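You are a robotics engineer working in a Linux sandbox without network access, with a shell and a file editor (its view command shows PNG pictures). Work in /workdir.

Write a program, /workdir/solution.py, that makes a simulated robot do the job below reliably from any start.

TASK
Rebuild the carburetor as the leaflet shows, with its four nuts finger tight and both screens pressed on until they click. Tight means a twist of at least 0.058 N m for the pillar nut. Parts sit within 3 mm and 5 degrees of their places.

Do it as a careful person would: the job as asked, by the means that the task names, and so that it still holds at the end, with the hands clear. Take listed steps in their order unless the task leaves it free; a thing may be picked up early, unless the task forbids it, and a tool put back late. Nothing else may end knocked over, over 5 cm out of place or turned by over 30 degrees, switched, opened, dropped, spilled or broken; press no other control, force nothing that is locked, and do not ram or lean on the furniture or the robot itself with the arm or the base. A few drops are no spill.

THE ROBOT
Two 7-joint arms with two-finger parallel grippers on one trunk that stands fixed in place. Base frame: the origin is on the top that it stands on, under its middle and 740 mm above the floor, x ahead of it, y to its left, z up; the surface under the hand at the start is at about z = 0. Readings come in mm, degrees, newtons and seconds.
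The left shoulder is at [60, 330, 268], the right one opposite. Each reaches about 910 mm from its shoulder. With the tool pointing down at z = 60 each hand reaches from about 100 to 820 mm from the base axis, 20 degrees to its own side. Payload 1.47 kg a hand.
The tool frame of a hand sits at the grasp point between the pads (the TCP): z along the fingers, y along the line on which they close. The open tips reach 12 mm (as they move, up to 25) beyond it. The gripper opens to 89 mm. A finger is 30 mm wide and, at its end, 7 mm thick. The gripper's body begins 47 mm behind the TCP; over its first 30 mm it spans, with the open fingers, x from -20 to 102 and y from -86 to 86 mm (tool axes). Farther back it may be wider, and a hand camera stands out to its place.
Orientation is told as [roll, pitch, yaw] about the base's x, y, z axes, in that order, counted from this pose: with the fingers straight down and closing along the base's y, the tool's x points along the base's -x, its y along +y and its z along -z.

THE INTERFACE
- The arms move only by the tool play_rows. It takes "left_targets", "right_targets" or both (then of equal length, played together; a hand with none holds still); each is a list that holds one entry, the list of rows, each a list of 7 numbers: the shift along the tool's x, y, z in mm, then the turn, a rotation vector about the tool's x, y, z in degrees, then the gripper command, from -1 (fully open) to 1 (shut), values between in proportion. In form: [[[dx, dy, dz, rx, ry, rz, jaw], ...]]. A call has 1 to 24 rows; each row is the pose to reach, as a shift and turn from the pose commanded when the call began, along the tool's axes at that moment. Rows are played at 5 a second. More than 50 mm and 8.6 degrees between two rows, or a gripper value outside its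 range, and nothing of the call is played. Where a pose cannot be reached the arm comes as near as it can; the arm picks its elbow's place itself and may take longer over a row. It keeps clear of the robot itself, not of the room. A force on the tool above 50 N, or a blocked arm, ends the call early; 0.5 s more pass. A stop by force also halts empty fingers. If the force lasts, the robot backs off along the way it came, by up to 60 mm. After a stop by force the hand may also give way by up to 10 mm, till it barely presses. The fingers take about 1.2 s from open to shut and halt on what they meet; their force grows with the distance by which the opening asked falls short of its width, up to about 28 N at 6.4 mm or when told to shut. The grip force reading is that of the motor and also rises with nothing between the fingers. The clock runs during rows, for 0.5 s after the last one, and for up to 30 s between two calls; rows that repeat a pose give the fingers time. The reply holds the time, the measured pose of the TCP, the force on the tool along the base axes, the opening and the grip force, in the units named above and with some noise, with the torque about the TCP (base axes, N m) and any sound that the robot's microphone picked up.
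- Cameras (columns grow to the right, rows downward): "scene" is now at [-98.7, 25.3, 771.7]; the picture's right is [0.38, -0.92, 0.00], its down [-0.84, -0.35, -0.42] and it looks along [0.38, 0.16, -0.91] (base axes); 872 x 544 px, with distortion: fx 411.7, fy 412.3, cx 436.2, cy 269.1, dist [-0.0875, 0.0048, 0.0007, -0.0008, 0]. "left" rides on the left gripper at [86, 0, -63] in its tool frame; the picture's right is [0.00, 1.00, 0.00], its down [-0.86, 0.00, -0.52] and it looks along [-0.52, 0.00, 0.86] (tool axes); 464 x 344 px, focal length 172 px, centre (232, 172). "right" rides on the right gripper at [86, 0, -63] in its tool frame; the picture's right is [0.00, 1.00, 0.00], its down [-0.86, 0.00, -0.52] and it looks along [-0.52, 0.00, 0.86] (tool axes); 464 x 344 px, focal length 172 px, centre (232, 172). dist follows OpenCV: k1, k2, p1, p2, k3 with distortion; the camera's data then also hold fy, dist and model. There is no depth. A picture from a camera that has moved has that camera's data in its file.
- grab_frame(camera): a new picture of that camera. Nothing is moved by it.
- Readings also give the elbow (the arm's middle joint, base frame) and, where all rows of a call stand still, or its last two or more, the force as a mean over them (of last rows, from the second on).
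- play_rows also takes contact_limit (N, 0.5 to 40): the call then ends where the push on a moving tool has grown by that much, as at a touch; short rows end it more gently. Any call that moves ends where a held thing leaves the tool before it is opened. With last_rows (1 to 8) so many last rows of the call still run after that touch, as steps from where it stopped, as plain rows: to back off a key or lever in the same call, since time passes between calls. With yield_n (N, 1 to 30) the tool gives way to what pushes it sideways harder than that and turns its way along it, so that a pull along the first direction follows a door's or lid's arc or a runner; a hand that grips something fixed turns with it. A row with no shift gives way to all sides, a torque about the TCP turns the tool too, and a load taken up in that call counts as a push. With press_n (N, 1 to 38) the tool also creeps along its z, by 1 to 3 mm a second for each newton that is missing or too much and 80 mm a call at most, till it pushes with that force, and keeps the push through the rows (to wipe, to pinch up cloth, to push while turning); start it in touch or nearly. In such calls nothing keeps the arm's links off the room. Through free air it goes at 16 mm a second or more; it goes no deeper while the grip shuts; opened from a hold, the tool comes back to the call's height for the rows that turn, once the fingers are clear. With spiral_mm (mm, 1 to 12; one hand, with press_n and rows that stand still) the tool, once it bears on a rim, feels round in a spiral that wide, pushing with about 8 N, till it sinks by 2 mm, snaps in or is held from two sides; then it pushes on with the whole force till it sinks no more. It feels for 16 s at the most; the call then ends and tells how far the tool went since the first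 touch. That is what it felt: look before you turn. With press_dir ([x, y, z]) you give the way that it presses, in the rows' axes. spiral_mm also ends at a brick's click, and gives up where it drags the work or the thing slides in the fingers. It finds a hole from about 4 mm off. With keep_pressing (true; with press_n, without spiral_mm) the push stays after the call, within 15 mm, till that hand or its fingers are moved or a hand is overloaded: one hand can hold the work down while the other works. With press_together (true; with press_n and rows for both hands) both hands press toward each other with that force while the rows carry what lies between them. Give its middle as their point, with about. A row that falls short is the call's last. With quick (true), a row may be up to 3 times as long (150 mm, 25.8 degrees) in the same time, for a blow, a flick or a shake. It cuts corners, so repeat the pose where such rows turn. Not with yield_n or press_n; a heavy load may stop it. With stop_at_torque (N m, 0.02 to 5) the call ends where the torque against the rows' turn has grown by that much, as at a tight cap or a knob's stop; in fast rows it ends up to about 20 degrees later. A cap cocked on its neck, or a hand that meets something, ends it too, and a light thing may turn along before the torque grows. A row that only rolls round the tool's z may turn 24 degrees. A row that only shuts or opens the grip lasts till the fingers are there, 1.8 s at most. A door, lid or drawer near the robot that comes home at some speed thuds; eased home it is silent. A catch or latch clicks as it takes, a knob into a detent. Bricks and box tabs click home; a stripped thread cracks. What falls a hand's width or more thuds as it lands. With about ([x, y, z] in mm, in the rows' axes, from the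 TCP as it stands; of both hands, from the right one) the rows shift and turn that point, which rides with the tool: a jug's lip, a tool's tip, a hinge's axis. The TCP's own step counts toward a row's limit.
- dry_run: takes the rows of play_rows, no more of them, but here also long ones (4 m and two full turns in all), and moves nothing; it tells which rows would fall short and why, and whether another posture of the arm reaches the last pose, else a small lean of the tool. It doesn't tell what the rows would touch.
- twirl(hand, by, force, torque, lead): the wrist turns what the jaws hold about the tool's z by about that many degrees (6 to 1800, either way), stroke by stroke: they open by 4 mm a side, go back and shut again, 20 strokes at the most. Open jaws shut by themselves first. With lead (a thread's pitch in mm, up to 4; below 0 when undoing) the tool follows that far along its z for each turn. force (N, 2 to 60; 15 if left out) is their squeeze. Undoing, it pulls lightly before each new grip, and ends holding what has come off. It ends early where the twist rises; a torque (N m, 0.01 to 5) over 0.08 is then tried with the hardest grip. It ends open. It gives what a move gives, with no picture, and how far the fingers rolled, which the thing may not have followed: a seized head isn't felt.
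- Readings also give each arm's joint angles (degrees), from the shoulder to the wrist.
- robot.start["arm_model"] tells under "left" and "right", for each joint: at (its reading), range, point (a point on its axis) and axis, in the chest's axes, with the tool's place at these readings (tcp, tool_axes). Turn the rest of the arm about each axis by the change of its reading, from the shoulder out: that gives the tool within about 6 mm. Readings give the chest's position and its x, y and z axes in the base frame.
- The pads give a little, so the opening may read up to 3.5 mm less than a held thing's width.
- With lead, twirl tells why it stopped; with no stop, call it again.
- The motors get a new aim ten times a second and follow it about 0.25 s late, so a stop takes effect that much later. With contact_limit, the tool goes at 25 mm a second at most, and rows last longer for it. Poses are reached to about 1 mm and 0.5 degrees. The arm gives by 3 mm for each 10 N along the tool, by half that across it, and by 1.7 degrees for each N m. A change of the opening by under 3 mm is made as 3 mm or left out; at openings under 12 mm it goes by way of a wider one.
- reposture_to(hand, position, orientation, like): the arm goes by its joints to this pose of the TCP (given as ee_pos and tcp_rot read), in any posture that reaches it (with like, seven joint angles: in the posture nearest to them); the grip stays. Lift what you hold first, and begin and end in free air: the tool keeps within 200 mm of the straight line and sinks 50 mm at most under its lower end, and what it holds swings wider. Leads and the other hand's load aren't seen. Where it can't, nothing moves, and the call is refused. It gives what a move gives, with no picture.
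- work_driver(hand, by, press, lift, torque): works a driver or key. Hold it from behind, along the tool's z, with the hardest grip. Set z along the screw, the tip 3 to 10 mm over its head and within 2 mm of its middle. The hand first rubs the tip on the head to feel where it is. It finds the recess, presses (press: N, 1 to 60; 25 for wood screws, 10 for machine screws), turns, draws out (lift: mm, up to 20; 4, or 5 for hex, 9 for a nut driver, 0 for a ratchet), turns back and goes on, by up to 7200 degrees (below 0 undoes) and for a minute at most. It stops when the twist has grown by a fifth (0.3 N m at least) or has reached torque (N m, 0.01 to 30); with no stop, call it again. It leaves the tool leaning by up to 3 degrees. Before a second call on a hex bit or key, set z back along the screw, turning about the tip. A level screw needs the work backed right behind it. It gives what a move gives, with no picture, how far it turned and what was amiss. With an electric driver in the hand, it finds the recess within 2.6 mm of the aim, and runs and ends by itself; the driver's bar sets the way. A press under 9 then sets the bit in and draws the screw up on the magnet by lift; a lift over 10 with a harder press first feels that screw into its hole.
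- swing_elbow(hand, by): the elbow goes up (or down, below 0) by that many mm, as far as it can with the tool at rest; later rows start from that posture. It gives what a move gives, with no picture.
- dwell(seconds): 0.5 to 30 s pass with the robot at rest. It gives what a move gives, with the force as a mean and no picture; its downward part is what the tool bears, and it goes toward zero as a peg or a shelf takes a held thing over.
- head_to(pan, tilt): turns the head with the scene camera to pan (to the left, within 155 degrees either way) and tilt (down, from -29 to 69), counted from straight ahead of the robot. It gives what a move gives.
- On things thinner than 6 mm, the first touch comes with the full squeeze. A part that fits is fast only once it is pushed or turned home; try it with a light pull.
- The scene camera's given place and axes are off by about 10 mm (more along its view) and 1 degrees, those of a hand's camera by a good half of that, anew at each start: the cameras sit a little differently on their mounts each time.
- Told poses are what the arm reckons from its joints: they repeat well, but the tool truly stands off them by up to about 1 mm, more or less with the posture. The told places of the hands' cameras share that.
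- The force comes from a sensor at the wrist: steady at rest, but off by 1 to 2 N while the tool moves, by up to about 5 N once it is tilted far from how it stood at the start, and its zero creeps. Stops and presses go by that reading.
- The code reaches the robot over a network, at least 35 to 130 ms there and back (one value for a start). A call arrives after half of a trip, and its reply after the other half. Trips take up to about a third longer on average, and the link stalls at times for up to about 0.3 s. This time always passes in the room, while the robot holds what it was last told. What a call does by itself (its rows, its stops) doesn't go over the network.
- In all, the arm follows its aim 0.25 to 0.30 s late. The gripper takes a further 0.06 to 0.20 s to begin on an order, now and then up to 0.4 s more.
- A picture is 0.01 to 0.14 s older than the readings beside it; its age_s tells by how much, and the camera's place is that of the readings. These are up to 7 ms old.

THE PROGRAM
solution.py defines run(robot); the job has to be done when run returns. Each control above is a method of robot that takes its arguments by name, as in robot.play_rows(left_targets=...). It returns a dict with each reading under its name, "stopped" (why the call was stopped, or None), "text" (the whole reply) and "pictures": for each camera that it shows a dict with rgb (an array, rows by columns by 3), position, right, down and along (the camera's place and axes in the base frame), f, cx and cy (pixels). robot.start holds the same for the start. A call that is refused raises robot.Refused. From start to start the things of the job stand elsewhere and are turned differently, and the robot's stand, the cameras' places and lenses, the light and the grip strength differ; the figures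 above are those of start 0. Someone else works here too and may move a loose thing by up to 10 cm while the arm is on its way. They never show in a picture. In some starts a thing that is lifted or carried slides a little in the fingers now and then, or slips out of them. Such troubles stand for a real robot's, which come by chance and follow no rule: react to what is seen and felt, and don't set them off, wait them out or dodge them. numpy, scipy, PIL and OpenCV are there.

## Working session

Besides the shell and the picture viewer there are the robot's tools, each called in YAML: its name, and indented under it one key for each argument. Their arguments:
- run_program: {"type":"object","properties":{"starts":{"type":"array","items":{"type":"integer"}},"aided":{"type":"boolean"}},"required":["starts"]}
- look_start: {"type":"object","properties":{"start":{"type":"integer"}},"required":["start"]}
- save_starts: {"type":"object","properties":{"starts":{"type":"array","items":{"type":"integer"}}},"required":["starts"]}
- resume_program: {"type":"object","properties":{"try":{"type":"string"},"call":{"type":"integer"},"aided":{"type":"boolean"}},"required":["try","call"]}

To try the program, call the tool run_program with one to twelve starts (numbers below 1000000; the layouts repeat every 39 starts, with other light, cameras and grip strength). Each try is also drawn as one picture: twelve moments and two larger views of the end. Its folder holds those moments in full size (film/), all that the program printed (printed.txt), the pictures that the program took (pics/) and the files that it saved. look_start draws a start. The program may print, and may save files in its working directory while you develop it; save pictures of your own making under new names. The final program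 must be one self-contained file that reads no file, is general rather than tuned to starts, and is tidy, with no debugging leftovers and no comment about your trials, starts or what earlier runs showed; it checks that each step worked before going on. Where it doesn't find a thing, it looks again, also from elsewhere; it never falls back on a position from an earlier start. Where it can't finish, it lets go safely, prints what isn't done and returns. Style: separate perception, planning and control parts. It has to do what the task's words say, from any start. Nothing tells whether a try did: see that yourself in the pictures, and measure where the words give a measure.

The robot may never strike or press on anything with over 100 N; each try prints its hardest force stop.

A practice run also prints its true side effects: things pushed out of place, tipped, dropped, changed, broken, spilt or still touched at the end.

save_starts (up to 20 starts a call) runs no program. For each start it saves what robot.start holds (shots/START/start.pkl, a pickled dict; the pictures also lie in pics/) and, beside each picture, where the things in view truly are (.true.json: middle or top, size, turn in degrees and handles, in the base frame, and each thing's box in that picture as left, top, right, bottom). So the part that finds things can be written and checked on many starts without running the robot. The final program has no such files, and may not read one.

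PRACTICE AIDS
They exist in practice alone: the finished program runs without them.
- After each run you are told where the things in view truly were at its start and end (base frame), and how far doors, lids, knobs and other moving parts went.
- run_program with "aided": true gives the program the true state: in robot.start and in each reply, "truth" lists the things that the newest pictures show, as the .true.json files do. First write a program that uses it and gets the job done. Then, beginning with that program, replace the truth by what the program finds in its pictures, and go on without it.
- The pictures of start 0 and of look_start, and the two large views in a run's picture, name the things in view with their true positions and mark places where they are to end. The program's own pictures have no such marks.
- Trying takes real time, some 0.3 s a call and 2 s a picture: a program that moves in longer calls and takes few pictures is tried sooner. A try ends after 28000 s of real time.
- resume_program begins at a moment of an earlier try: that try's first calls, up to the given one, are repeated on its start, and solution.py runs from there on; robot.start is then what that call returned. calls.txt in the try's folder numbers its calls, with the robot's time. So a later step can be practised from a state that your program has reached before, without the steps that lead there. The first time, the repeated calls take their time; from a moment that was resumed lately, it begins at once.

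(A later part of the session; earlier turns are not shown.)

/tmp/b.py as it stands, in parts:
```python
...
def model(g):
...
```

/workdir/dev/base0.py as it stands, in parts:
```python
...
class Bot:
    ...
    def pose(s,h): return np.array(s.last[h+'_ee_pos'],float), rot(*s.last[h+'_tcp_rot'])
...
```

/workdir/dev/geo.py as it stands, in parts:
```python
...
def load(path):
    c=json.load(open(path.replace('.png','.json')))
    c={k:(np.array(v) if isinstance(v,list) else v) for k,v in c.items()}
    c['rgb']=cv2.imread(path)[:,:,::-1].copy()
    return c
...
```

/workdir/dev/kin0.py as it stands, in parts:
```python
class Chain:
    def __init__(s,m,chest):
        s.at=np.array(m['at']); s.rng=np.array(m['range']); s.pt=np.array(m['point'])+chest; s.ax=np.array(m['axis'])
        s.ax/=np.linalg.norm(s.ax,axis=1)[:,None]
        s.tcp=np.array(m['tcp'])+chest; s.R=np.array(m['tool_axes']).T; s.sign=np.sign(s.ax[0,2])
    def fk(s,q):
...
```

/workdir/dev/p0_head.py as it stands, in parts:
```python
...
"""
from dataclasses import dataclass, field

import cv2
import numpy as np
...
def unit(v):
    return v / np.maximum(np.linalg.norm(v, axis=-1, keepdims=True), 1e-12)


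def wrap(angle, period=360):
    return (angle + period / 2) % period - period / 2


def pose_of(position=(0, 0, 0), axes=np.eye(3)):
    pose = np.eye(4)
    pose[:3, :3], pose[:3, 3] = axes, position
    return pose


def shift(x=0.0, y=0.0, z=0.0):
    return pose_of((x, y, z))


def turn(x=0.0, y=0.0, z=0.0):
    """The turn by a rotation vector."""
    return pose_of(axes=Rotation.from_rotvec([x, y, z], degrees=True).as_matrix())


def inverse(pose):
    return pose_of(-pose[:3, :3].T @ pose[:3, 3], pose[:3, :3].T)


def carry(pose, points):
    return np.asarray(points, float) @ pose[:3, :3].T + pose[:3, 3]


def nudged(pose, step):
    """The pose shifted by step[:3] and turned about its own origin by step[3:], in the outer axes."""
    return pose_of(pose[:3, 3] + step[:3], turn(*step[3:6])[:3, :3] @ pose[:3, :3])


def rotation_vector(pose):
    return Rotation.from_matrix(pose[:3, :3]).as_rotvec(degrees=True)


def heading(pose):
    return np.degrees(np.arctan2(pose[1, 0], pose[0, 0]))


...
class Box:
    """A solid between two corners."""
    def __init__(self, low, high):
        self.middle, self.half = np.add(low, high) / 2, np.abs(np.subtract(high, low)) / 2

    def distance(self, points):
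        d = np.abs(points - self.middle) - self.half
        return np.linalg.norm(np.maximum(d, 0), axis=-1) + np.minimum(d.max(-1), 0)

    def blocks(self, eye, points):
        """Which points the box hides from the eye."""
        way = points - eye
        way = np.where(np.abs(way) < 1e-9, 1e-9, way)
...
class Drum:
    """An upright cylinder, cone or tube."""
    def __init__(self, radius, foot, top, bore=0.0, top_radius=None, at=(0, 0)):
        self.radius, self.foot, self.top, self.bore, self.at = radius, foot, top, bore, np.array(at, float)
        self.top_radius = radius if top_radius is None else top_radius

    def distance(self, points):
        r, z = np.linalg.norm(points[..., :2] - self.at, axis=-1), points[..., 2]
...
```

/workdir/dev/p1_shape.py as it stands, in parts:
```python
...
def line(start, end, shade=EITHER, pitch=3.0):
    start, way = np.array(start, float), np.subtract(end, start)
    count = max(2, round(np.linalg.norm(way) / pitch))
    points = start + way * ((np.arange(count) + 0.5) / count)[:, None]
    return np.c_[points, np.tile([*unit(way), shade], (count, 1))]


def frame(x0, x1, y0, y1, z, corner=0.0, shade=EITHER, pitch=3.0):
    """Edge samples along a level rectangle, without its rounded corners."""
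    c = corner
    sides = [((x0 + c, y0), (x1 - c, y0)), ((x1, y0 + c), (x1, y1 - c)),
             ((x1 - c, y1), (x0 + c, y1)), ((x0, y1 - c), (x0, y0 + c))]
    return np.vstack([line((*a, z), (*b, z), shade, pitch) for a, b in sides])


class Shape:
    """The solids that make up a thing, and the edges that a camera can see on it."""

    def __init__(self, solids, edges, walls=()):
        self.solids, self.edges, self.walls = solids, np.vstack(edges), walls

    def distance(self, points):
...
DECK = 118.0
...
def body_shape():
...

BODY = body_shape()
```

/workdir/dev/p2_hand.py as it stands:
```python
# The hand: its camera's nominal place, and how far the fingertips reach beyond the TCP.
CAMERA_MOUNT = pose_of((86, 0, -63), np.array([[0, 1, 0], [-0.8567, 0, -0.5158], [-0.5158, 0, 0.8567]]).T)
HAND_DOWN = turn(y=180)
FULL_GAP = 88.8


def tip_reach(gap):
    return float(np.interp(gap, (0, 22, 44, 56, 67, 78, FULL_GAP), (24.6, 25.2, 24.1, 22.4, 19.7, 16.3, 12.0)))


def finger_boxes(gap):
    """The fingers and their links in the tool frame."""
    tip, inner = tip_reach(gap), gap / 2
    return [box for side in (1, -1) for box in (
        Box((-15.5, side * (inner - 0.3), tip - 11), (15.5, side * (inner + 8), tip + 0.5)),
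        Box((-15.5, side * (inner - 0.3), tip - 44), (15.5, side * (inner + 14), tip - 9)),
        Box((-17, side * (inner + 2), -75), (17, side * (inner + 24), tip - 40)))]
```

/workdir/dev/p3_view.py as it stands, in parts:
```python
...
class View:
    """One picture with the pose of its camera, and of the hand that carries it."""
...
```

View /tmp/m.png

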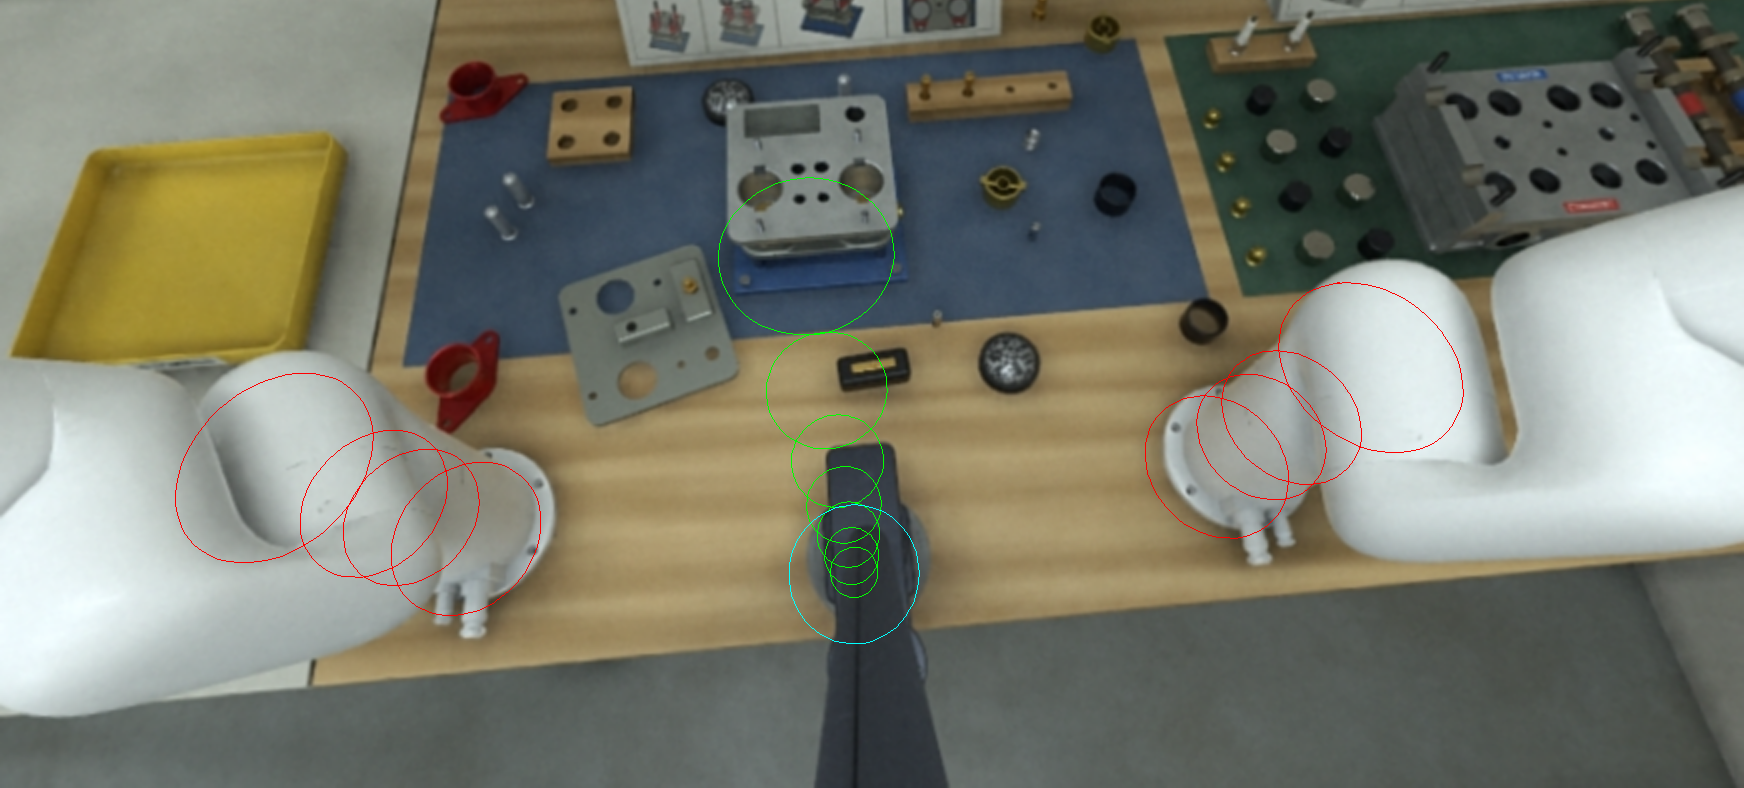

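```bash
cd /workdir/dev
python3 - <<'E'
s=open('p0_head.py').read()
s=s.replace('''from dataclasses import dataclass, field
''','''from dataclasses import dataclass
from functools import lru_cache
''')
s=s.replace('''def carry(pose, points):
    return np.asarray(points, float) @ pose[:3, :3].T + pose[:3, 3]
''','''def carry(pose, points):
    """Points given in a pose's frame, or in each of a stack of poses, told in the outer frame."""
    moved = np.asarray(points, float) @ np.swapaxes(pose[..., :3, :3], -1, -2)
    return moved + (pose[:3, 3] if pose.ndim == 2 else pose[:, None, :3, 3])
''')
s=s.replace('''def rotation_vector(pose):''','''def raised(pose, by):
    return shift(z=by) @ pose


def between(a, b, share):
    """The pose that lies that share of the way from a to b."""
    return nudged(a, share * np.r_[b[:3, 3] - a[:3, 3], rotation_vector(b @ inverse(a))])


def rotation_vector(pose):''')
s=s.replace('''        self.middle, self.half = np.add(low, high) / 2, np.abs(np.subtract(high, low)) / 2
''','''        self.middle, self.half = np.add(low, high) / 2, np.abs(np.subtract(high, low)) / 2
        self.span = np.linalg.norm(np.abs(self.middle) + self.half)

    def skin(self, pitch):
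        """Points spread over the box's faces."""
        ticks = [np.linspace(-1, 1, int(np.ceil(2 * half / pitch)) + 1) for half in self.half]
        grid = np.stack(np.meshgrid(*ticks), -1).reshape(-1, 3)
        return self.middle + self.half * grid[np.abs(grid).max(1) == 1]
''')
s=s.replace('''        self.top_radius = radius if top_radius is None else top_radius
''','''        self.top_radius = radius if top_radius is None else top_radius
        self.span = np.hypot(np.hypot(*at) + max(radius, self.top_radius), max(abs(foot), abs(top)))
''')
open('p0_head.py','w').write(s)
s=open('p1_shape.py').read()
s=s.replace('''    def __init__(self, solids, edges, walls=()):
        self.solids, self.edges, self.walls = solids, np.vstack(edges), walls
''','''    def __init__(self, solids, edges=(np.zeros((0, 7)),), walls=()):
        self.solids, self.edges, self.walls = solids, np.vstack(edges), walls
        self.span = max(solid.span for solid in solids)
''')
open('p1_shape.py','w').write(s)
E
cat >> p2_hand.py <<'E'
@lru_cache(maxsize=None)
def hand_skin(gap):
    """Points all over the hand and its camera in the tool frame, closest at the fingertips."""
    housing = [Box((-26, -52, -95), (26, 52, -47)), Box((-38, -52, -150), (38, 52, -95)),
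               Box((-52, -14, -112), (-26, 14, -83)), Box((64, -17, -92), (103, 17, -49)),
               Box((30, -10, -125), (80, 10, -90))]
    pitches = [4, 7, 12] * 2 + [13] * len(housing)
    return np.vstack([box.skin(pitch) for box, pitch in zip(finger_boxes(gap) + housing, pitches)])


def hand_at(x, y, z, yaw):
    """The tool pointing down, with its camera on the side of that heading."""
    return shift(x, y, z) @ turn(z=yaw + 180) @ HAND_DOWN


E
cat > p4_plan.py <<'E'
# ======================================================================================
# Planning
# ======================================================================================

def about_z(a):
    c, s, o = np.cos(a), np.sin(a), np.zeros_like(a)
    return np.stack([c, -s, o, s, c, o, o, o, o + 1], -1).reshape(*np.shape(a), 3, 3)


def about_y(a):
    c, s, o = np.cos(a), np.sin(a), np.zeros_like(a)
    return np.stack([c, o, s, o, o + 1, o, -s, o, c], -1).reshape(*np.shape(a), 3, 3)


def strain(margin, ample, least):
    """A cost that is 0 where a margin is ample, 1 where it is least and endless below that."""
    return np.where(margin < least, np.inf, (np.maximum(ample - margin, 0) / (ample - least)) ** 2)


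class Chain:
    """The kinematics of a seven-joint arm whose joint axes are upright and level by turns."""

    def __init__(self, model, chest):
        points, axes = np.array(model["point"], float), unit(np.array(model["axis"], float))
        tool = pose_of(model["tcp"], np.array(model["tool_axes"]).T)
        for k in reversed(range(7)):
            undo = shift(*points[k]) @ turn(*(-model["at"][k] * axes[k])) @ shift(*-points[k])
            points[k:], axes[k:], tool = carry(undo, points[k:]), axes[k:] @ undo[:3, :3].T, undo @ tool
        self.limits, self.signs = np.array(model["range"], float), np.sign(axes.sum(1))
        self.shoulder, self.tool_axes = points[0] + chest, tool[:3, :3]
        self.upper, self.fore, self.hand = points[3] - points[0], points[4] - points[3], tool[:3, 3] - points[4]

    def bones(self, postures):
        """The elbow, the forearm's knee, the wrist and the flange for each posture."""
        q = np.radians(postures * self.signs).T
        upper = about_z(q[0]) @ about_y(q[1]) @ about_z(q[2])
        fore = upper @ about_y(q[3])
        hand = fore @ about_z(q[4]) @ about_y(q[5])
        elbow = self.shoulder + upper @ self.upper
        wrist = elbow + fore @ self.fore
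        return elbow, elbow + fore @ (self.fore * [1, 0, 0.3]), wrist, wrist + hand @ (self.hand * [1, 0, 0.2])

    def postures(self, pose):
        """Joint angles that bring the tool to a pose, for many angles of the last joint."""
        last = np.radians(np.arange(-171.0, 172, 3))
        hand = pose[:3, :3] @ self.tool_axes.T @ about_z(-last)
        to_wrist = pose[:3, 3] - hand @ self.hand - self.shoulder
        upper, fore = np.linalg.norm(self.upper), np.linalg.norm(self.fore)
        found = []
        with np.errstate(invalid="ignore", divide="ignore"):
            bend = np.arccos(((to_wrist ** 2).sum(1) - upper ** 2 - fore ** 2) / (2 * upper * fore))
            bend += np.arctan2(*self.upper[::2]) - np.arctan2(*self.fore[::2])
            way, way_in_fore = unit(to_wrist), unit(self.upper @ about_y(bend) + self.fore)
            hinge = hand[:, :, 1]
            along = (way * hinge).sum(1, keepdims=True)
            first = unit(way - along * hinge)
            cosine = way_in_fore[:, 2:] / np.sqrt(1 - along ** 2)
            for side in (1, -1):
                z = cosine * first + side * np.sqrt(1 - cosine ** 2) * np.cross(hinge, first)
                y = unit(np.cross(z, way)) * np.sign(way_in_fore[:, :1])
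                forearm = np.stack([np.cross(y, z), y, z], -1)
                u, w = forearm @ about_y(-bend), np.swapaxes(forearm, 1, 2) @ hand
                s = np.where(u[:, 2, 0] < 0, 1, -1)
                found.append(np.c_[np.arctan2(s * u[:, 1, 2], s * u[:, 0, 2]), s * np.arccos(u[:, 2, 2]),
                                   np.arctan2(s * u[:, 2, 1], -s * u[:, 2, 0]), bend,
                                   np.arctan2(-w[:, 0, 1], w[:, 1, 1]), np.arctan2(-w[:, 2, 0], w[:, 2, 2]), last])
        found = np.degrees(np.vstack(found)) * self.signs
        return found[((found > self.limits[:, 0]) & (found < self.limits[:, 1])).all(1)]

    def awkwardness(self, postures):
        """A cost for joints near their limits, an outstretched arm and an elbow that hangs sideways."""
        elbow, _, wrist, _ = self.bones(postures)
        margins = np.minimum(postures - self.limits[:, 0], self.limits[:, 1] - postures)
        cost = 2 * strain(margins, np.array([20, 15, 15, 13, 15, 15, 30]), 3.5).sum(1)
        cost += 3 * strain(postures[:, 3], 55, 28)
        normal = unit(np.cross(elbow - self.shoulder, wrist - self.shoulder))
        sag = np.degrees(np.arcsin(np.abs(normal[:, 2])))
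        return cost + 4 * strain(-sag, 0, -45) + np.where(elbow[:, 2] < self.shoulder[2] + 20, np.inf, 0)

    def bearing(self, pose):
        return np.degrees(np.arctan2(*(pose[:2, 3] - self.shoulder[:2])[::-1]))


def wrist_side(posture):
    """0 with the wrist on the arm's side of the hand, 1 or -1 with the wrist flipped beyond it."""
    return np.where(np.abs(posture[..., 4]) > 100, np.sign(posture[..., 4]), 0).astype(int)


@dataclass(eq=False)
class Thing:
    shape: Shape
    pose: np.ndarray

    def distance(self, points):
        return self.shape.distance(carry(inverse(self.pose), points))


class Room:
    """What the arms must keep clear of."""

    def __init__(self, chains, body, leaflet=None):
        pole = [Drum(52, 0, 60), Box((-60, -27, 0), (30, 27, 340)), Box((-160, -35, 300), (10, 35, 850))]
        self.pole = Thing(Shape(pole), np.eye(4))
        self.columns = {chain: Thing(Shape([Drum(64, 0, 15), Drum(54, 0, 200), Drum(62, 200, 330)]),
                                     shift(*chain.shoulder[:2])) for chain in chains}
        self.body = Thing(BODY_BLOCK, body)
        self.bench = Thing(Shape([Box((385, -2000, -DECK), (500, 2000, 900)),
                                  Box((-90, -620, -DECK), (400, -415, 75 - DECK)),
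                                  Box((-90, -1400, -DECK), (400, -560, 190 - DECK))]), body)
        if leaflet is None:
            self.leaflet = Thing(Shape([Box((0, -330, 0), (60, 330, 320))]), body @ shift(222, -35, -DECK) @ LEAFLET_LEAN)
        else:
            self.leaflet = Thing(LEAFLET, leaflet)
        self.things = []

    def fixtures(self):
        return [self.pole, self.body, self.bench, self.leaflet, *self.columns.values()]

    def hand_cost(self, poses, gap, ample=14.0, least=0.3, leave_out=()):
        """For each pose of the hand, a cost for the things that it comes near."""
        points, cost = carry(poses, hand_skin(round(gap))), np.zeros(len(poses))
        for thing in self.fixtures() + self.things:
            near = np.linalg.norm(poses[:, :3, 3] - thing.pose[:3, 3], axis=1) < thing.shape.span + 170 + ample
            if near.any() and thing not in leave_out:
                local = carry(inverse(thing.pose), points[near].reshape(-1, 3)).reshape(near.sum(), -1, 3)
                robot_itself = thing is self.pole or thing in self.columns.values()
                for solid in thing.shape.solids:
                    cost[near] += 3 * strain(solid.distance(local).min(1) - 8 * robot_itself, ample, least)
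        return np.where(points[..., 2].min(1) < 0.8, np.inf, cost)

    def arm_cost(self, chain, postures):
        """For each posture, a cost for the fixtures that the arm's links come near."""
        bones = np.array(chain.bones(postures))
        points = np.concatenate([bones[:-1] + share * np.diff(bones, axis=0) for share in (0.25, 0.5, 0.75, 1)])
        others = [thing for thing in self.fixtures() if thing is not self.columns[chain]]
        room = np.min([thing.distance(points.reshape(-1, 3)) for thing in others], axis=0)
        own = self.columns[chain].distance(bones[2:].reshape(-1, 3))
        return (3 * strain(room.reshape(len(points), -1).min(0), 110, 60)
                + 3 * strain(own.reshape(2, -1).min(0), 85, 48))

    def best_postures(self, chain, pose):
        """The best posture for a pose, with its cost, for each side of the wrist that reaches it."""
        postures = chain.postures(pose)
        cost = chain.awkwardness(postures)
        postures, cost = postures[np.isfinite(cost)], cost[np.isfinite(cost)]
        if not len(cost):
            return {}
        cost, sides, best = cost + self.arm_cost(chain, postures), wrist_side(postures), {}
        for side in np.unique(sides[np.isfinite(cost)]):
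            k = np.where(sides == side, cost, np.inf).argmin()
            best[int(side)] = postures[k], cost[k]
        return best


TRAVEL_HEIGHT = 250.0


def steps_along(corners, pitch=40.0, angle=20.0):
    """Poses along a way through corner poses, no farther apart than that."""
    poses = []
    for a, b in zip(corners, corners[1:]):
        count = int(np.ceil(effort(a, b, pitch, angle)))
        poses += [between(a, b, (k + 1) / count) for k in range(count)]
    return poses


def effort(a, b, pitch, angle):
    return max(np.linalg.norm(b[:3, 3] - a[:3, 3]) / pitch, np.linalg.norm(rotation_vector(b @ inverse(a))) / angle)


def plan_way(room, chain, start, posture, goal, goal_posture, gap, height=TRAVEL_HEIGHT):
    """Corner poses up, across and down to a goal, with the hand turning the way that the last joint allows."""
    swing = wrap(chain.bearing(goal) - chain.bearing(start)) - chain.signs[6] * (posture[6] - goal_posture[6])
    swing += wrap(heading(goal) - heading(start) - swing)
    a, b = (raised(pose, max(0.0, height - pose[2, 3])) for pose in (start, goal))
    hub = np.r_[(room.body.pose[:2, 3] + chain.shoulder[:2] + [330, 0]) / 2, max(a[2, 3], b[2, 3])]
    unswung = turn(z=-swing) @ b

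    def corner(position, share):
        return pose_of(position, (turn(z=share * swing) @ between(a, unswung, share))[:3, :3])

    def across(places, shares):
        ticks = np.linspace(0, len(shares) - 1, 3 * len(shares) - 2)
        table = np.array([np.interp(ticks, np.arange(len(shares)), column) for column in np.c_[places, shares].T]).T
        return [corner(row[:3], row[3]) for row in table]

    p, q = a[:3, 3], b[:3, 3]
    ways = [across([p, q], [0, 1]), across([p, hub, q], [0, 0.5, 1]), across([p, hub, hub, q], [0, 0, 1, 1])]
    costs = []
    for extra, way in enumerate(ways):
        poses = np.array(steps_along(way) or way)
        cramped = strain(np.linalg.norm(poses[1:-1, :2, 3] - chain.shoulder[:2], axis=1), 200, 90)
        costs.append(2 * extra + np.minimum(room.hand_cost(poses, gap, 25, 3), 50).max() + 10 * cramped.max(initial=0))
        if costs[-1] < 2 * extra + 2:
            break
    return [*ways[int(np.argmin(costs))], goal]


E
cat > p5_arm.py <<'E'
# ======================================================================================
# Control
# ======================================================================================

ROW_SHIFT, ROW_TURN, ROWS_A_CALL = 48.0, 7.4, 24


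class Setback(Exception):
    """A step did not work as it should."""


class Arm:
    """One arm with its gripper and its camera."""

    def __init__(self, robot, side):
        self.robot, self.side = robot, side
        self.chain = Chain(robot.start["arm_model"][side], np.array(robot.start["chest position"], float))
        self.mount = CAMERA_MOUNT
        self.read(robot.start)
        self.jaw = 1 - 2 * min(self.gap / FULL_GAP, 1.0)

    def read(self, reply):
        reading = {name: np.array(reply[f"{self.side}_{name}"], float)
                   for name in ("ee_pos", "tcp_rot", "ft_force", "ft_torque", "finger_gap", "joint angles")}
        axes = Rotation.from_euler("xyz", reading["tcp_rot"], degrees=True).as_matrix()
        self.pose = pose_of(reading["ee_pos"], axes) @ HAND_DOWN
        self.force, self.torque = reading["ft_force"], reading["ft_torque"]
        self.gap, self.posture = float(reading["finger_gap"]), reading["joint angles"]
        return reply

    def rows(self, poses):
        steps = [inverse(self.pose) @ pose for pose in poses]
        return {f"{self.side}_targets": [[[*map(float, np.r_[step[:3, 3], rotation_vector(step)]), float(self.jaw)]
                                          for step in steps]]}

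    def play(self, poses, **options):
        return self.read(self.robot.play_rows(**self.rows(poses), **options))

    def follow(self, corners, pace=1.0, gap=None, **options):
        """Moves through corner poses, easing in and out. Returns why it was stopped, if it was."""
        if gap is not None:
            self.jaw = 1 - 2 * min(gap / FULL_GAP, 1.0)
        corners = [self.pose, *corners]
        marks = np.cumsum([0] + [effort(a, b, ROW_SHIFT * pace, ROW_TURN) + 1e-6 for a, b in zip(corners, corners[1:])])
        calls = int(np.ceil(marks[-1] / (ROWS_A_CALL - 4)))
        count = int(np.ceil(marks[-1] / calls)) + (3 if marks[-1] > 0.3 else 1)
        strides = np.minimum(np.minimum((np.arange(count) + 1) / 2, ((count - np.arange(count)) / 3) ** 2), 1)
        for call in range(calls):
            at = marks[-1] * (call + np.cumsum(strides) / strides.sum()) / calls
            legs = np.clip(np.searchsorted(marks, at) - 1, 0, len(corners) - 2)
            poses = [between(corners[k], corners[k + 1], (s - marks[k]) / (marks[k + 1] - marks[k]))
                     for k, s in zip(legs, at)]
            off = inverse(self.pose) @ between(corners[legs[0]], corners[legs[0] + 1], 0) if call == 0 else np.eye(4)
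            if effort(self.pose, poses[0], ROW_SHIFT, ROW_TURN) > 1:
                raise Setback(f"the {self.side} arm fell short on its way")
            stopped = self.play(poses, **options)["stopped"]
            if stopped:
                return stopped
        return None

    def move(self, *corners, within=3.0, **options):
        """Moves through free air to the last of some poses."""
        for way in (corners, corners[-1:]):
            stopped = self.follow(way, **options)
            if stopped:
                raise Setback(f"the {self.side} arm was stopped: {stopped}")
            miss = effort(self.pose, corners[-1], within, max(0.5, within / 3))
            if miss < 1:
                return
            if effort(self.pose, corners[-1], 40, 15) > 1:
                break
        if effort(self.pose, corners[-1], max(within, 2.0), 2.0) > 1:
            raise Setback(f"the {self.side} arm fell short of its aim")

    def reposture(self, pose, posture):
        angles = Rotation.from_matrix((pose @ HAND_DOWN)[:3, :3]).as_euler("xyz", degrees=True)
        try:
            reply = self.robot.reposture_to(hand=self.side, position=pose[:3, 3].tolist(), orientation=angles.tolist(),
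                                            like=posture.tolist())
        except self.robot.Refused:
            return False
        return not self.read(reply)["stopped"]

    def reaches(self, *poses):
        return "every row is in reach" in self.robot.dry_run(**self.rows(poses))["text"]

    def look(self):
        picture = self.robot.grab_frame(camera=self.side)["pictures"][self.side]
        told = np.array([picture["right"], picture["down"], picture["along"]], float).T
        tool = pose_of(self.pose[:3, 3], Rotation.from_matrix(told @ CAMERA_MOUNT[:3, :3].T).as_matrix())
        return View(picture, tool @ self.mount, tool, self.gap)


E
sed -i '/off = inverse(self.pose) @ between(corners\[legs\[0\]\]/d' p5_arm.py
python3 - <<'E'
s=open('p1_shape.py').read()
s=s.replace('''BODY = body_shape()
''','''BODY = body_shape()
BODY_BLOCK = Shape([Box((-52, -74, -DECK), (92, 74, 0)), Box((-72, -88, -DECK), (112, 88, 20 - DECK)),
                    Box((-30, -95, -DECK), (45, -70, -55))] + BODY.solids)

# The leaflet's frame lies at the middle of its lower edge and leans back with it.
LEAFLET_LEAN = turn(y=29)
LEAFLET = Shape([Box((0.5, -210, 0), (8, 210, 311))],
                [line((0, -210, 0), (0, 210, 0), pitch=8), line((0, 210, 0), (0, 210, 130), pitch=5),
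                 line((0, -210, 130), (0, -210, 0), pitch=5)])
''')
open('p1_shape.py','w').write(s)
E
cat > /tmp/a.py <<'E'
exec(open('dv.py').read())
import time
st=pickle.load(open('../shots/0/start.pkl','rb'))
C={h:Chain(st['arm_model'][h],np.array(st['chest position'])) for h in ('left','right')}
for h,c in C.items(): print(c.signs,c.shoulder,c.upper,c.fore,c.hand,c.bones(np.array([st[h+'_joint angles']]))[0],st[h+'_elbow'])
room=Room(list(C.values()),shift(255,75,DECK))
t=time.time()
for r,z in ((110,45),(130,45),(160,45),(200,45),(230,45),(300,45),(163,150),(200,150),(600,45),(680,45),(720,45),(650,250)):
    print('r',r,z)
    for yaw in (0,45,90,135,180):
        p=hand_at(60+r*np.cos(.9),330+r*np.sin(.9),z,yaw+51)
        b=room.best_postures(C['left'],p)
        print('   ',yaw,room.hand_cost(p[None],30).round(1),{k:(v[0].round().astype(int).tolist(),round(float(v[1]),1)) for k,v in b.items()})
print(time.time()-t,len(hand_skin(30)))
E
python3 - < /tmp/a.py
```

```text
[-1.  1. -1.  1. -1.  1. -1.] [ 59.9 330.  267.8] [ 52.54   0.   292.99] [-77.45   0.   342.5 ] [-75.96   0.04 246.77] [[-37.82 161.44 492.84]] [-38.1, 161.1, 493.0]
[1. 1. 1. 1. 1. 1. 1.] [  59.9 -330.   267.8] [ 52.52  -0.05 293.01] [-77.48   0.09 342.51] [-75.9    0.06 246.82] [[ 132.74 -281.63  552.35]] [133.1, -282.1, 553.2]
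r 110 45
    0 [inf] {-1: ([-92, -21, 27, 172, -160, -29, 147], 3.5), 1: ([-13, -21, -26, 172, 161, -28, -150], 3.6)}
    45 [inf] {-1: ([-82, -19, 21, 171, -165, -28, -159], 4.3), 1: ([-13, -21, -26, 172, 161, -28, -105], 3.5)}
    90 [inf] {-1: ([-88, -21, 25, 172, -162, -28, -120], 3.5), 1: ([-13, -21, -26, 172, 161, -28, -60], 3.5)}
    135 [inf] {-1: ([-88, -21, 25, 172, -162, -28, -75], 3.5), 1: ([-13, -21, -26, 172, 161, -28, -15], 3.5)}
    180 [inf] {-1: ([-88, -21, 25, 172, -162, -28, -30], 3.5), 1: ([-13, -21, -26, 172, 161, -28, 30], 3.5)}
r 130 45
    0 [0.] {-1: ([-98, -18, 35, 168, -158, -28, 147], 0.8), 1: ([-4, -18, -36, 168, 158, -28, -147], 0.9)}
    45 [inf] {-1: ([-88, -16, 27, 168, -164, -27, -159], 1.6), 1: ([-7, -17, -34, 168, 160, -28, -105], 0.8)}
    90 [0.4] {-1: ([-95, -17, 33, 168, -160, -28, -120], 0.8), 1: ([-7, -17, -34, 168, 160, -28, -60], 0.8)}
    135 [inf] {-1: ([-95, -17, 33, 168, -160, -28, -75], 0.8), 1: ([-7, -17, -34, 168, 160, -28, -15], 0.8)}
    180 [inf] {-1: ([-95, -17, 33, 168, -160, -28, -30], 0.8), 1: ([-7, -17, -34, 168, 160, -28, 30], 0.8)}
r 160 45
    0 [0.] {-1: ([-114, -14, 51, 163, -156, -28, 147], 0.2), 1: ([12, -14, -52, 163, 156, -28, -147], 0.3)}
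    45 [0.] {-1: ([-103, -11, 44, 162, -163, -27, -159], 0.8), 1: ([5, -12, -48, 162, 160, -28, -108], 0.2)}
    90 [0.] {-1: ([-107, -12, 47, 162, -161, -27, -117], 0.2), 1: ([5, -12, -48, 162, 160, -28, -63], 0.2)}
    135 [0.] {-1: ([-107, -12, 47, 162, -161, -27, -72], 0.2), 1: ([5, -12, -48, 162, 160, -28, -18], 0.2)}
    180 [inf] {-1: ([-107, -12, 47, 162, -161, -27, -27], 0.2), 1: ([5, -12, -48, 162, 160, -28, 27], 0.2)}
r 200 45
    0 [0.] {-1: ([-142, -12, 81, 155, -155, -29, 147], 0.3), 1: ([39, -12, -81, 155, 156, -29, -150], 0.3)}
    45 [0.] {-1: ([-140, -7, 83, 154, -164, -28, -156], 0.7), 1: ([38, -9, -82, 154, 161, -28, -111], 0.2)}
    90 [0.] {-1: ([-141, -9, 82, 154, -162, -28, -114], 0.2), 1: ([38, -9, -82, 154, 161, -28, -66], 0.2)}
    135 [0.] {-1: ([-141, -9, 82, 154, -162, -28, -69], 0.2), 1: ([38, -9, -82, 154, 161, -28, -21], 0.2)}
    180 [0.] {-1: ([-141, -9, 82, 154, -162, -28, -24], 0.2), 1: ([38, -9, -82, 154, 161, -28, 24], 0.2)}
r 230 45
    0 [0.] {-1: ([16, 12, -76, 149, -156, -30, 150], 0.4), 0: ([-66, -26, 20, 176, 18, 30, -12], 1.7), 1: ([-120, 13, 77, 149, 155, -31, -150], 0.4)}
    45 [0.] {-1: ([8, 9, -65, 148, -163, -29, -156], 0.6), 0: ([-66, -26, 20, 176, 18, 30, 33], 1.7), 1: ([-115, 10, 71, 148, 160, -30, -111], 0.2)}
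    90 [0.] {-1: ([11, 10, -70, 148, -161, -30, -114], 0.2), 0: ([-66, -26, 20, 176, 18, 30, 78], 1.7), 1: ([-115, 10, 71, 148, 160, -30, -66], 0.2)}
    135 [0.] {-1: ([11, 10, -69, 148, -161, -30, -69], 0.2), 0: ([-66, -26, 20, 176, 18, 30, 123], 1.7), 1: ([-115, 10, 71, 148, 160, -30, -21], 0.2)}
    180 [0.] {-1: ([11, 10, -69, 148, -161, -30, -24], 0.2), 0: ([-85, -31, 46, 175, 41, 35, 153], 2.1), 1: ([-115, 11, 71, 148, 160, -30, 24], 0.2)}
r 300 45
    0 [0.] {-1: ([-11, 20, -50, 134, -153, -35, 150], 0.5), 0: ([-50, -9, -2, 163, -1, 26, 0], 0.0), 1: ([-94, 21, 51, 134, 152, -36, -150], 0.6)}
    45 [0.] {-1: ([-21, 17, -37, 133, -161, -34, -156], 0.6), 0: ([-50, -9, -2, 163, -1, 26, 45], 0.0), 1: ([-84, 18, 38, 133, 160, -34, -114], 0.2)}
    90 [0.] {-1: ([-21, 17, -37, 133, -161, -34, -111], 0.2), 0: ([-50, -9, -2, 163, -1, 26, 90], 0.0), 1: ([-84, 18, 38, 133, 160, -34, -69], 0.2)}
    135 [0.] {-1: ([-21, 17, -37, 133, -161, -34, -66], 0.2), 0: ([-50, -9, -2, 163, -1, 26, 135], 0.0), 1: ([-84, 18, 38, 133, 160, -34, -24], 0.2)}
    180 [0.] {-1: ([-21, 17, -37, 133, -161, -34, -21], 0.2), 0: ([-109, -18, 64, 162, 33, 31, 156], 0.9), 1: ([-84, 18, 38, 133, 160, -34, 21], 0.2)}
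r 163 150
    0 [0.] {-1: ([-96, -31, 30, 155, -161, -53, 150], 0.5), 0: ([-51, -73, -1, 177, -1, 76, 0], 2.1), 1: ([-5, -31, -31, 156, 160, -54, -150], 0.6)}
    45 [0.] {-1: ([-88, -29, 25, 155, -165, -52, -159], 1.2), 0: ([-51, -73, -1, 177, -1, 76, 45], 2.1), 1: ([-9, -30, -29, 155, 162, -53, -108], 0.5)}
    90 [0.] {-1: ([-96, -31, 31, 155, -161, -53, -120], 0.5), 0: ([-51, -73, -1, 177, -1, 76, 90], 2.1), 1: ([-9, -30, -29, 155, 162, -53, -63], 0.5)}
    135 [0.] {-1: ([-96, -31, 31, 155, -161, -53, -75], 0.5), 0: ([-51, -73, -1, 177, -1, 76, 135], 2.1), 1: ([-9, -30, -29, 155, 162, -53, -18], 0.5)}
    180 [inf] {-1: ([-96, -31, 31, 155, -161, -53, -30], 0.5), 0: ([-25, -78, -27, 175, -26, 82, -156], 3.1), 1: ([-9, -30, -29, 155, 162, -53, 27], 0.5)}
r 200 150
    0 [0.] {-1: ([-107, -25, 42, 149, -159, -52, 150], 0.6), 0: ([-51, -58, -1, 172, -1, 65, 0], 0.4), 1: ([1, -24, -40, 149, 160, -52, -153], 0.7)}
    45 [0.] {-1: ([-94, -21, 33, 148, -165, -50, -156], 1.0), 0: ([-51, -58, -1, 172, -1, 65, 45], 0.4), 1: ([-3, -23, -38, 149, 162, -51, -111], 0.5)}
    90 [0.] {-1: ([-103, -24, 39, 149, -161, -52, -117], 0.4), 0: ([-51, -58, -1, 172, -1, 65, 90], 0.4), 1: ([-3, -23, -38, 149, 162, -51, -66], 0.5)}
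    135 [0.] {-1: ([-103, -24, 39, 149, -161, -52, -72], 0.4), 0: ([-51, -58, -1, 172, -1, 65, 135], 0.4), 1: ([-3, -23, -38, 149, 162, -51, -21], 0.5)}
    180 [0.] {-1: ([-103, -24, 39, 149, -161, -52, -27], 0.4), 0: ([-26, -63, -27, 171, -25, 71, -159], 1.9), 1: ([-3, -23, -38, 149, 162, -51, 24], 0.5)}
r 600 45
    0 [0.] {0: ([-52, 38, 1, 95, -1, 47, 0], 0.0)}
    45 [0.] {0: ([-52, 38, 1, 95, -1, 47, 45], 0.0)}
    90 [0.] {0: ([-52, 38, 1, 95, -1, 47, 90], 0.0)}
    135 [0.] {0: ([-52, 38, 1, 95, -1, 47, 135], 0.0)}
    180 [0.] {0: ([-29, 41, -28, 94, 24, 50, 165], 1.8)}
r 680 45
    0 [0.] {0: ([-52, 54, 1, 66, -1, 60, 0], 0.0)}
    45 [0.] {0: ([-52, 54, 1, 66, -1, 60, 45], 0.0)}
    90 [0.] {0: ([-52, 54, 1, 66, -1, 60, 90], 0.0)}
    135 [0.] {0: ([-52, 54, 1, 66, -1, 60, 135], 0.0)}
    180 [0.] {0: ([-40, 56, -19, 65, 18, 62, 171], 2.4)}
r 720 45
    0 [0.] {0: ([-52, 71, 2, 36, -2, 73, 0], 1.5)}
    45 [0.] {0: ([-52, 71, 2, 36, -2, 73, 45], 1.5)}
    90 [0.] {0: ([-52, 71, 2, 36, -2, 73, 90], 1.5)}
    135 [0.] {0: ([-52, 71, 2, 36, -2, 73, 135], 1.5)}
    180 [0.] {0: ([-42, 74, -32, 35, 32, 77, 171], 5.5)}
r 650 250
    0 [0.] {-1: ([117, -96, -19, 57, -151, 138, 12], 0.7), 0: ([-53, 39, 2, 58, -1, 83, 0], 0.0), 1: ([142, -95, 22, 57, 147, 137, -15], 1.0)}
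    45 [0.] {-1: ([117, -96, -19, 57, -151, 138, 57], 0.7), 0: ([-53, 39, 2, 58, -1, 83, 45], 0.0), 1: ([142, -95, 22, 57, 147, 137, 30], 1.0)}
    90 [0.] {-1: ([117, -96, -19, 57, -151, 138, 102], 0.7), 0: ([-53, 39, 2, 58, -1, 83, 90], 0.0), 1: ([142, -95, 22, 57, 147, 137, 75], 1.0)}
    135 [0.] {-1: ([117, -96, -19, 57, -151, 138, 147], 0.7), 0: ([-53, 39, 2, 58, -1, 83, 135], 0.0), 1: ([142, -95, 22, 57, 147, 137, 120], 1.0)}
    180 [0.] {-1: ([117, -96, -19, 57, -151, 138, -168], 2.2), 0: ([-36, 42, -29, 58, 19, 85, 171], 2.6), 1: ([142, -95, 22, 57, 147, 137, 165], 2.1)}
0.16097164154052734 1150
```

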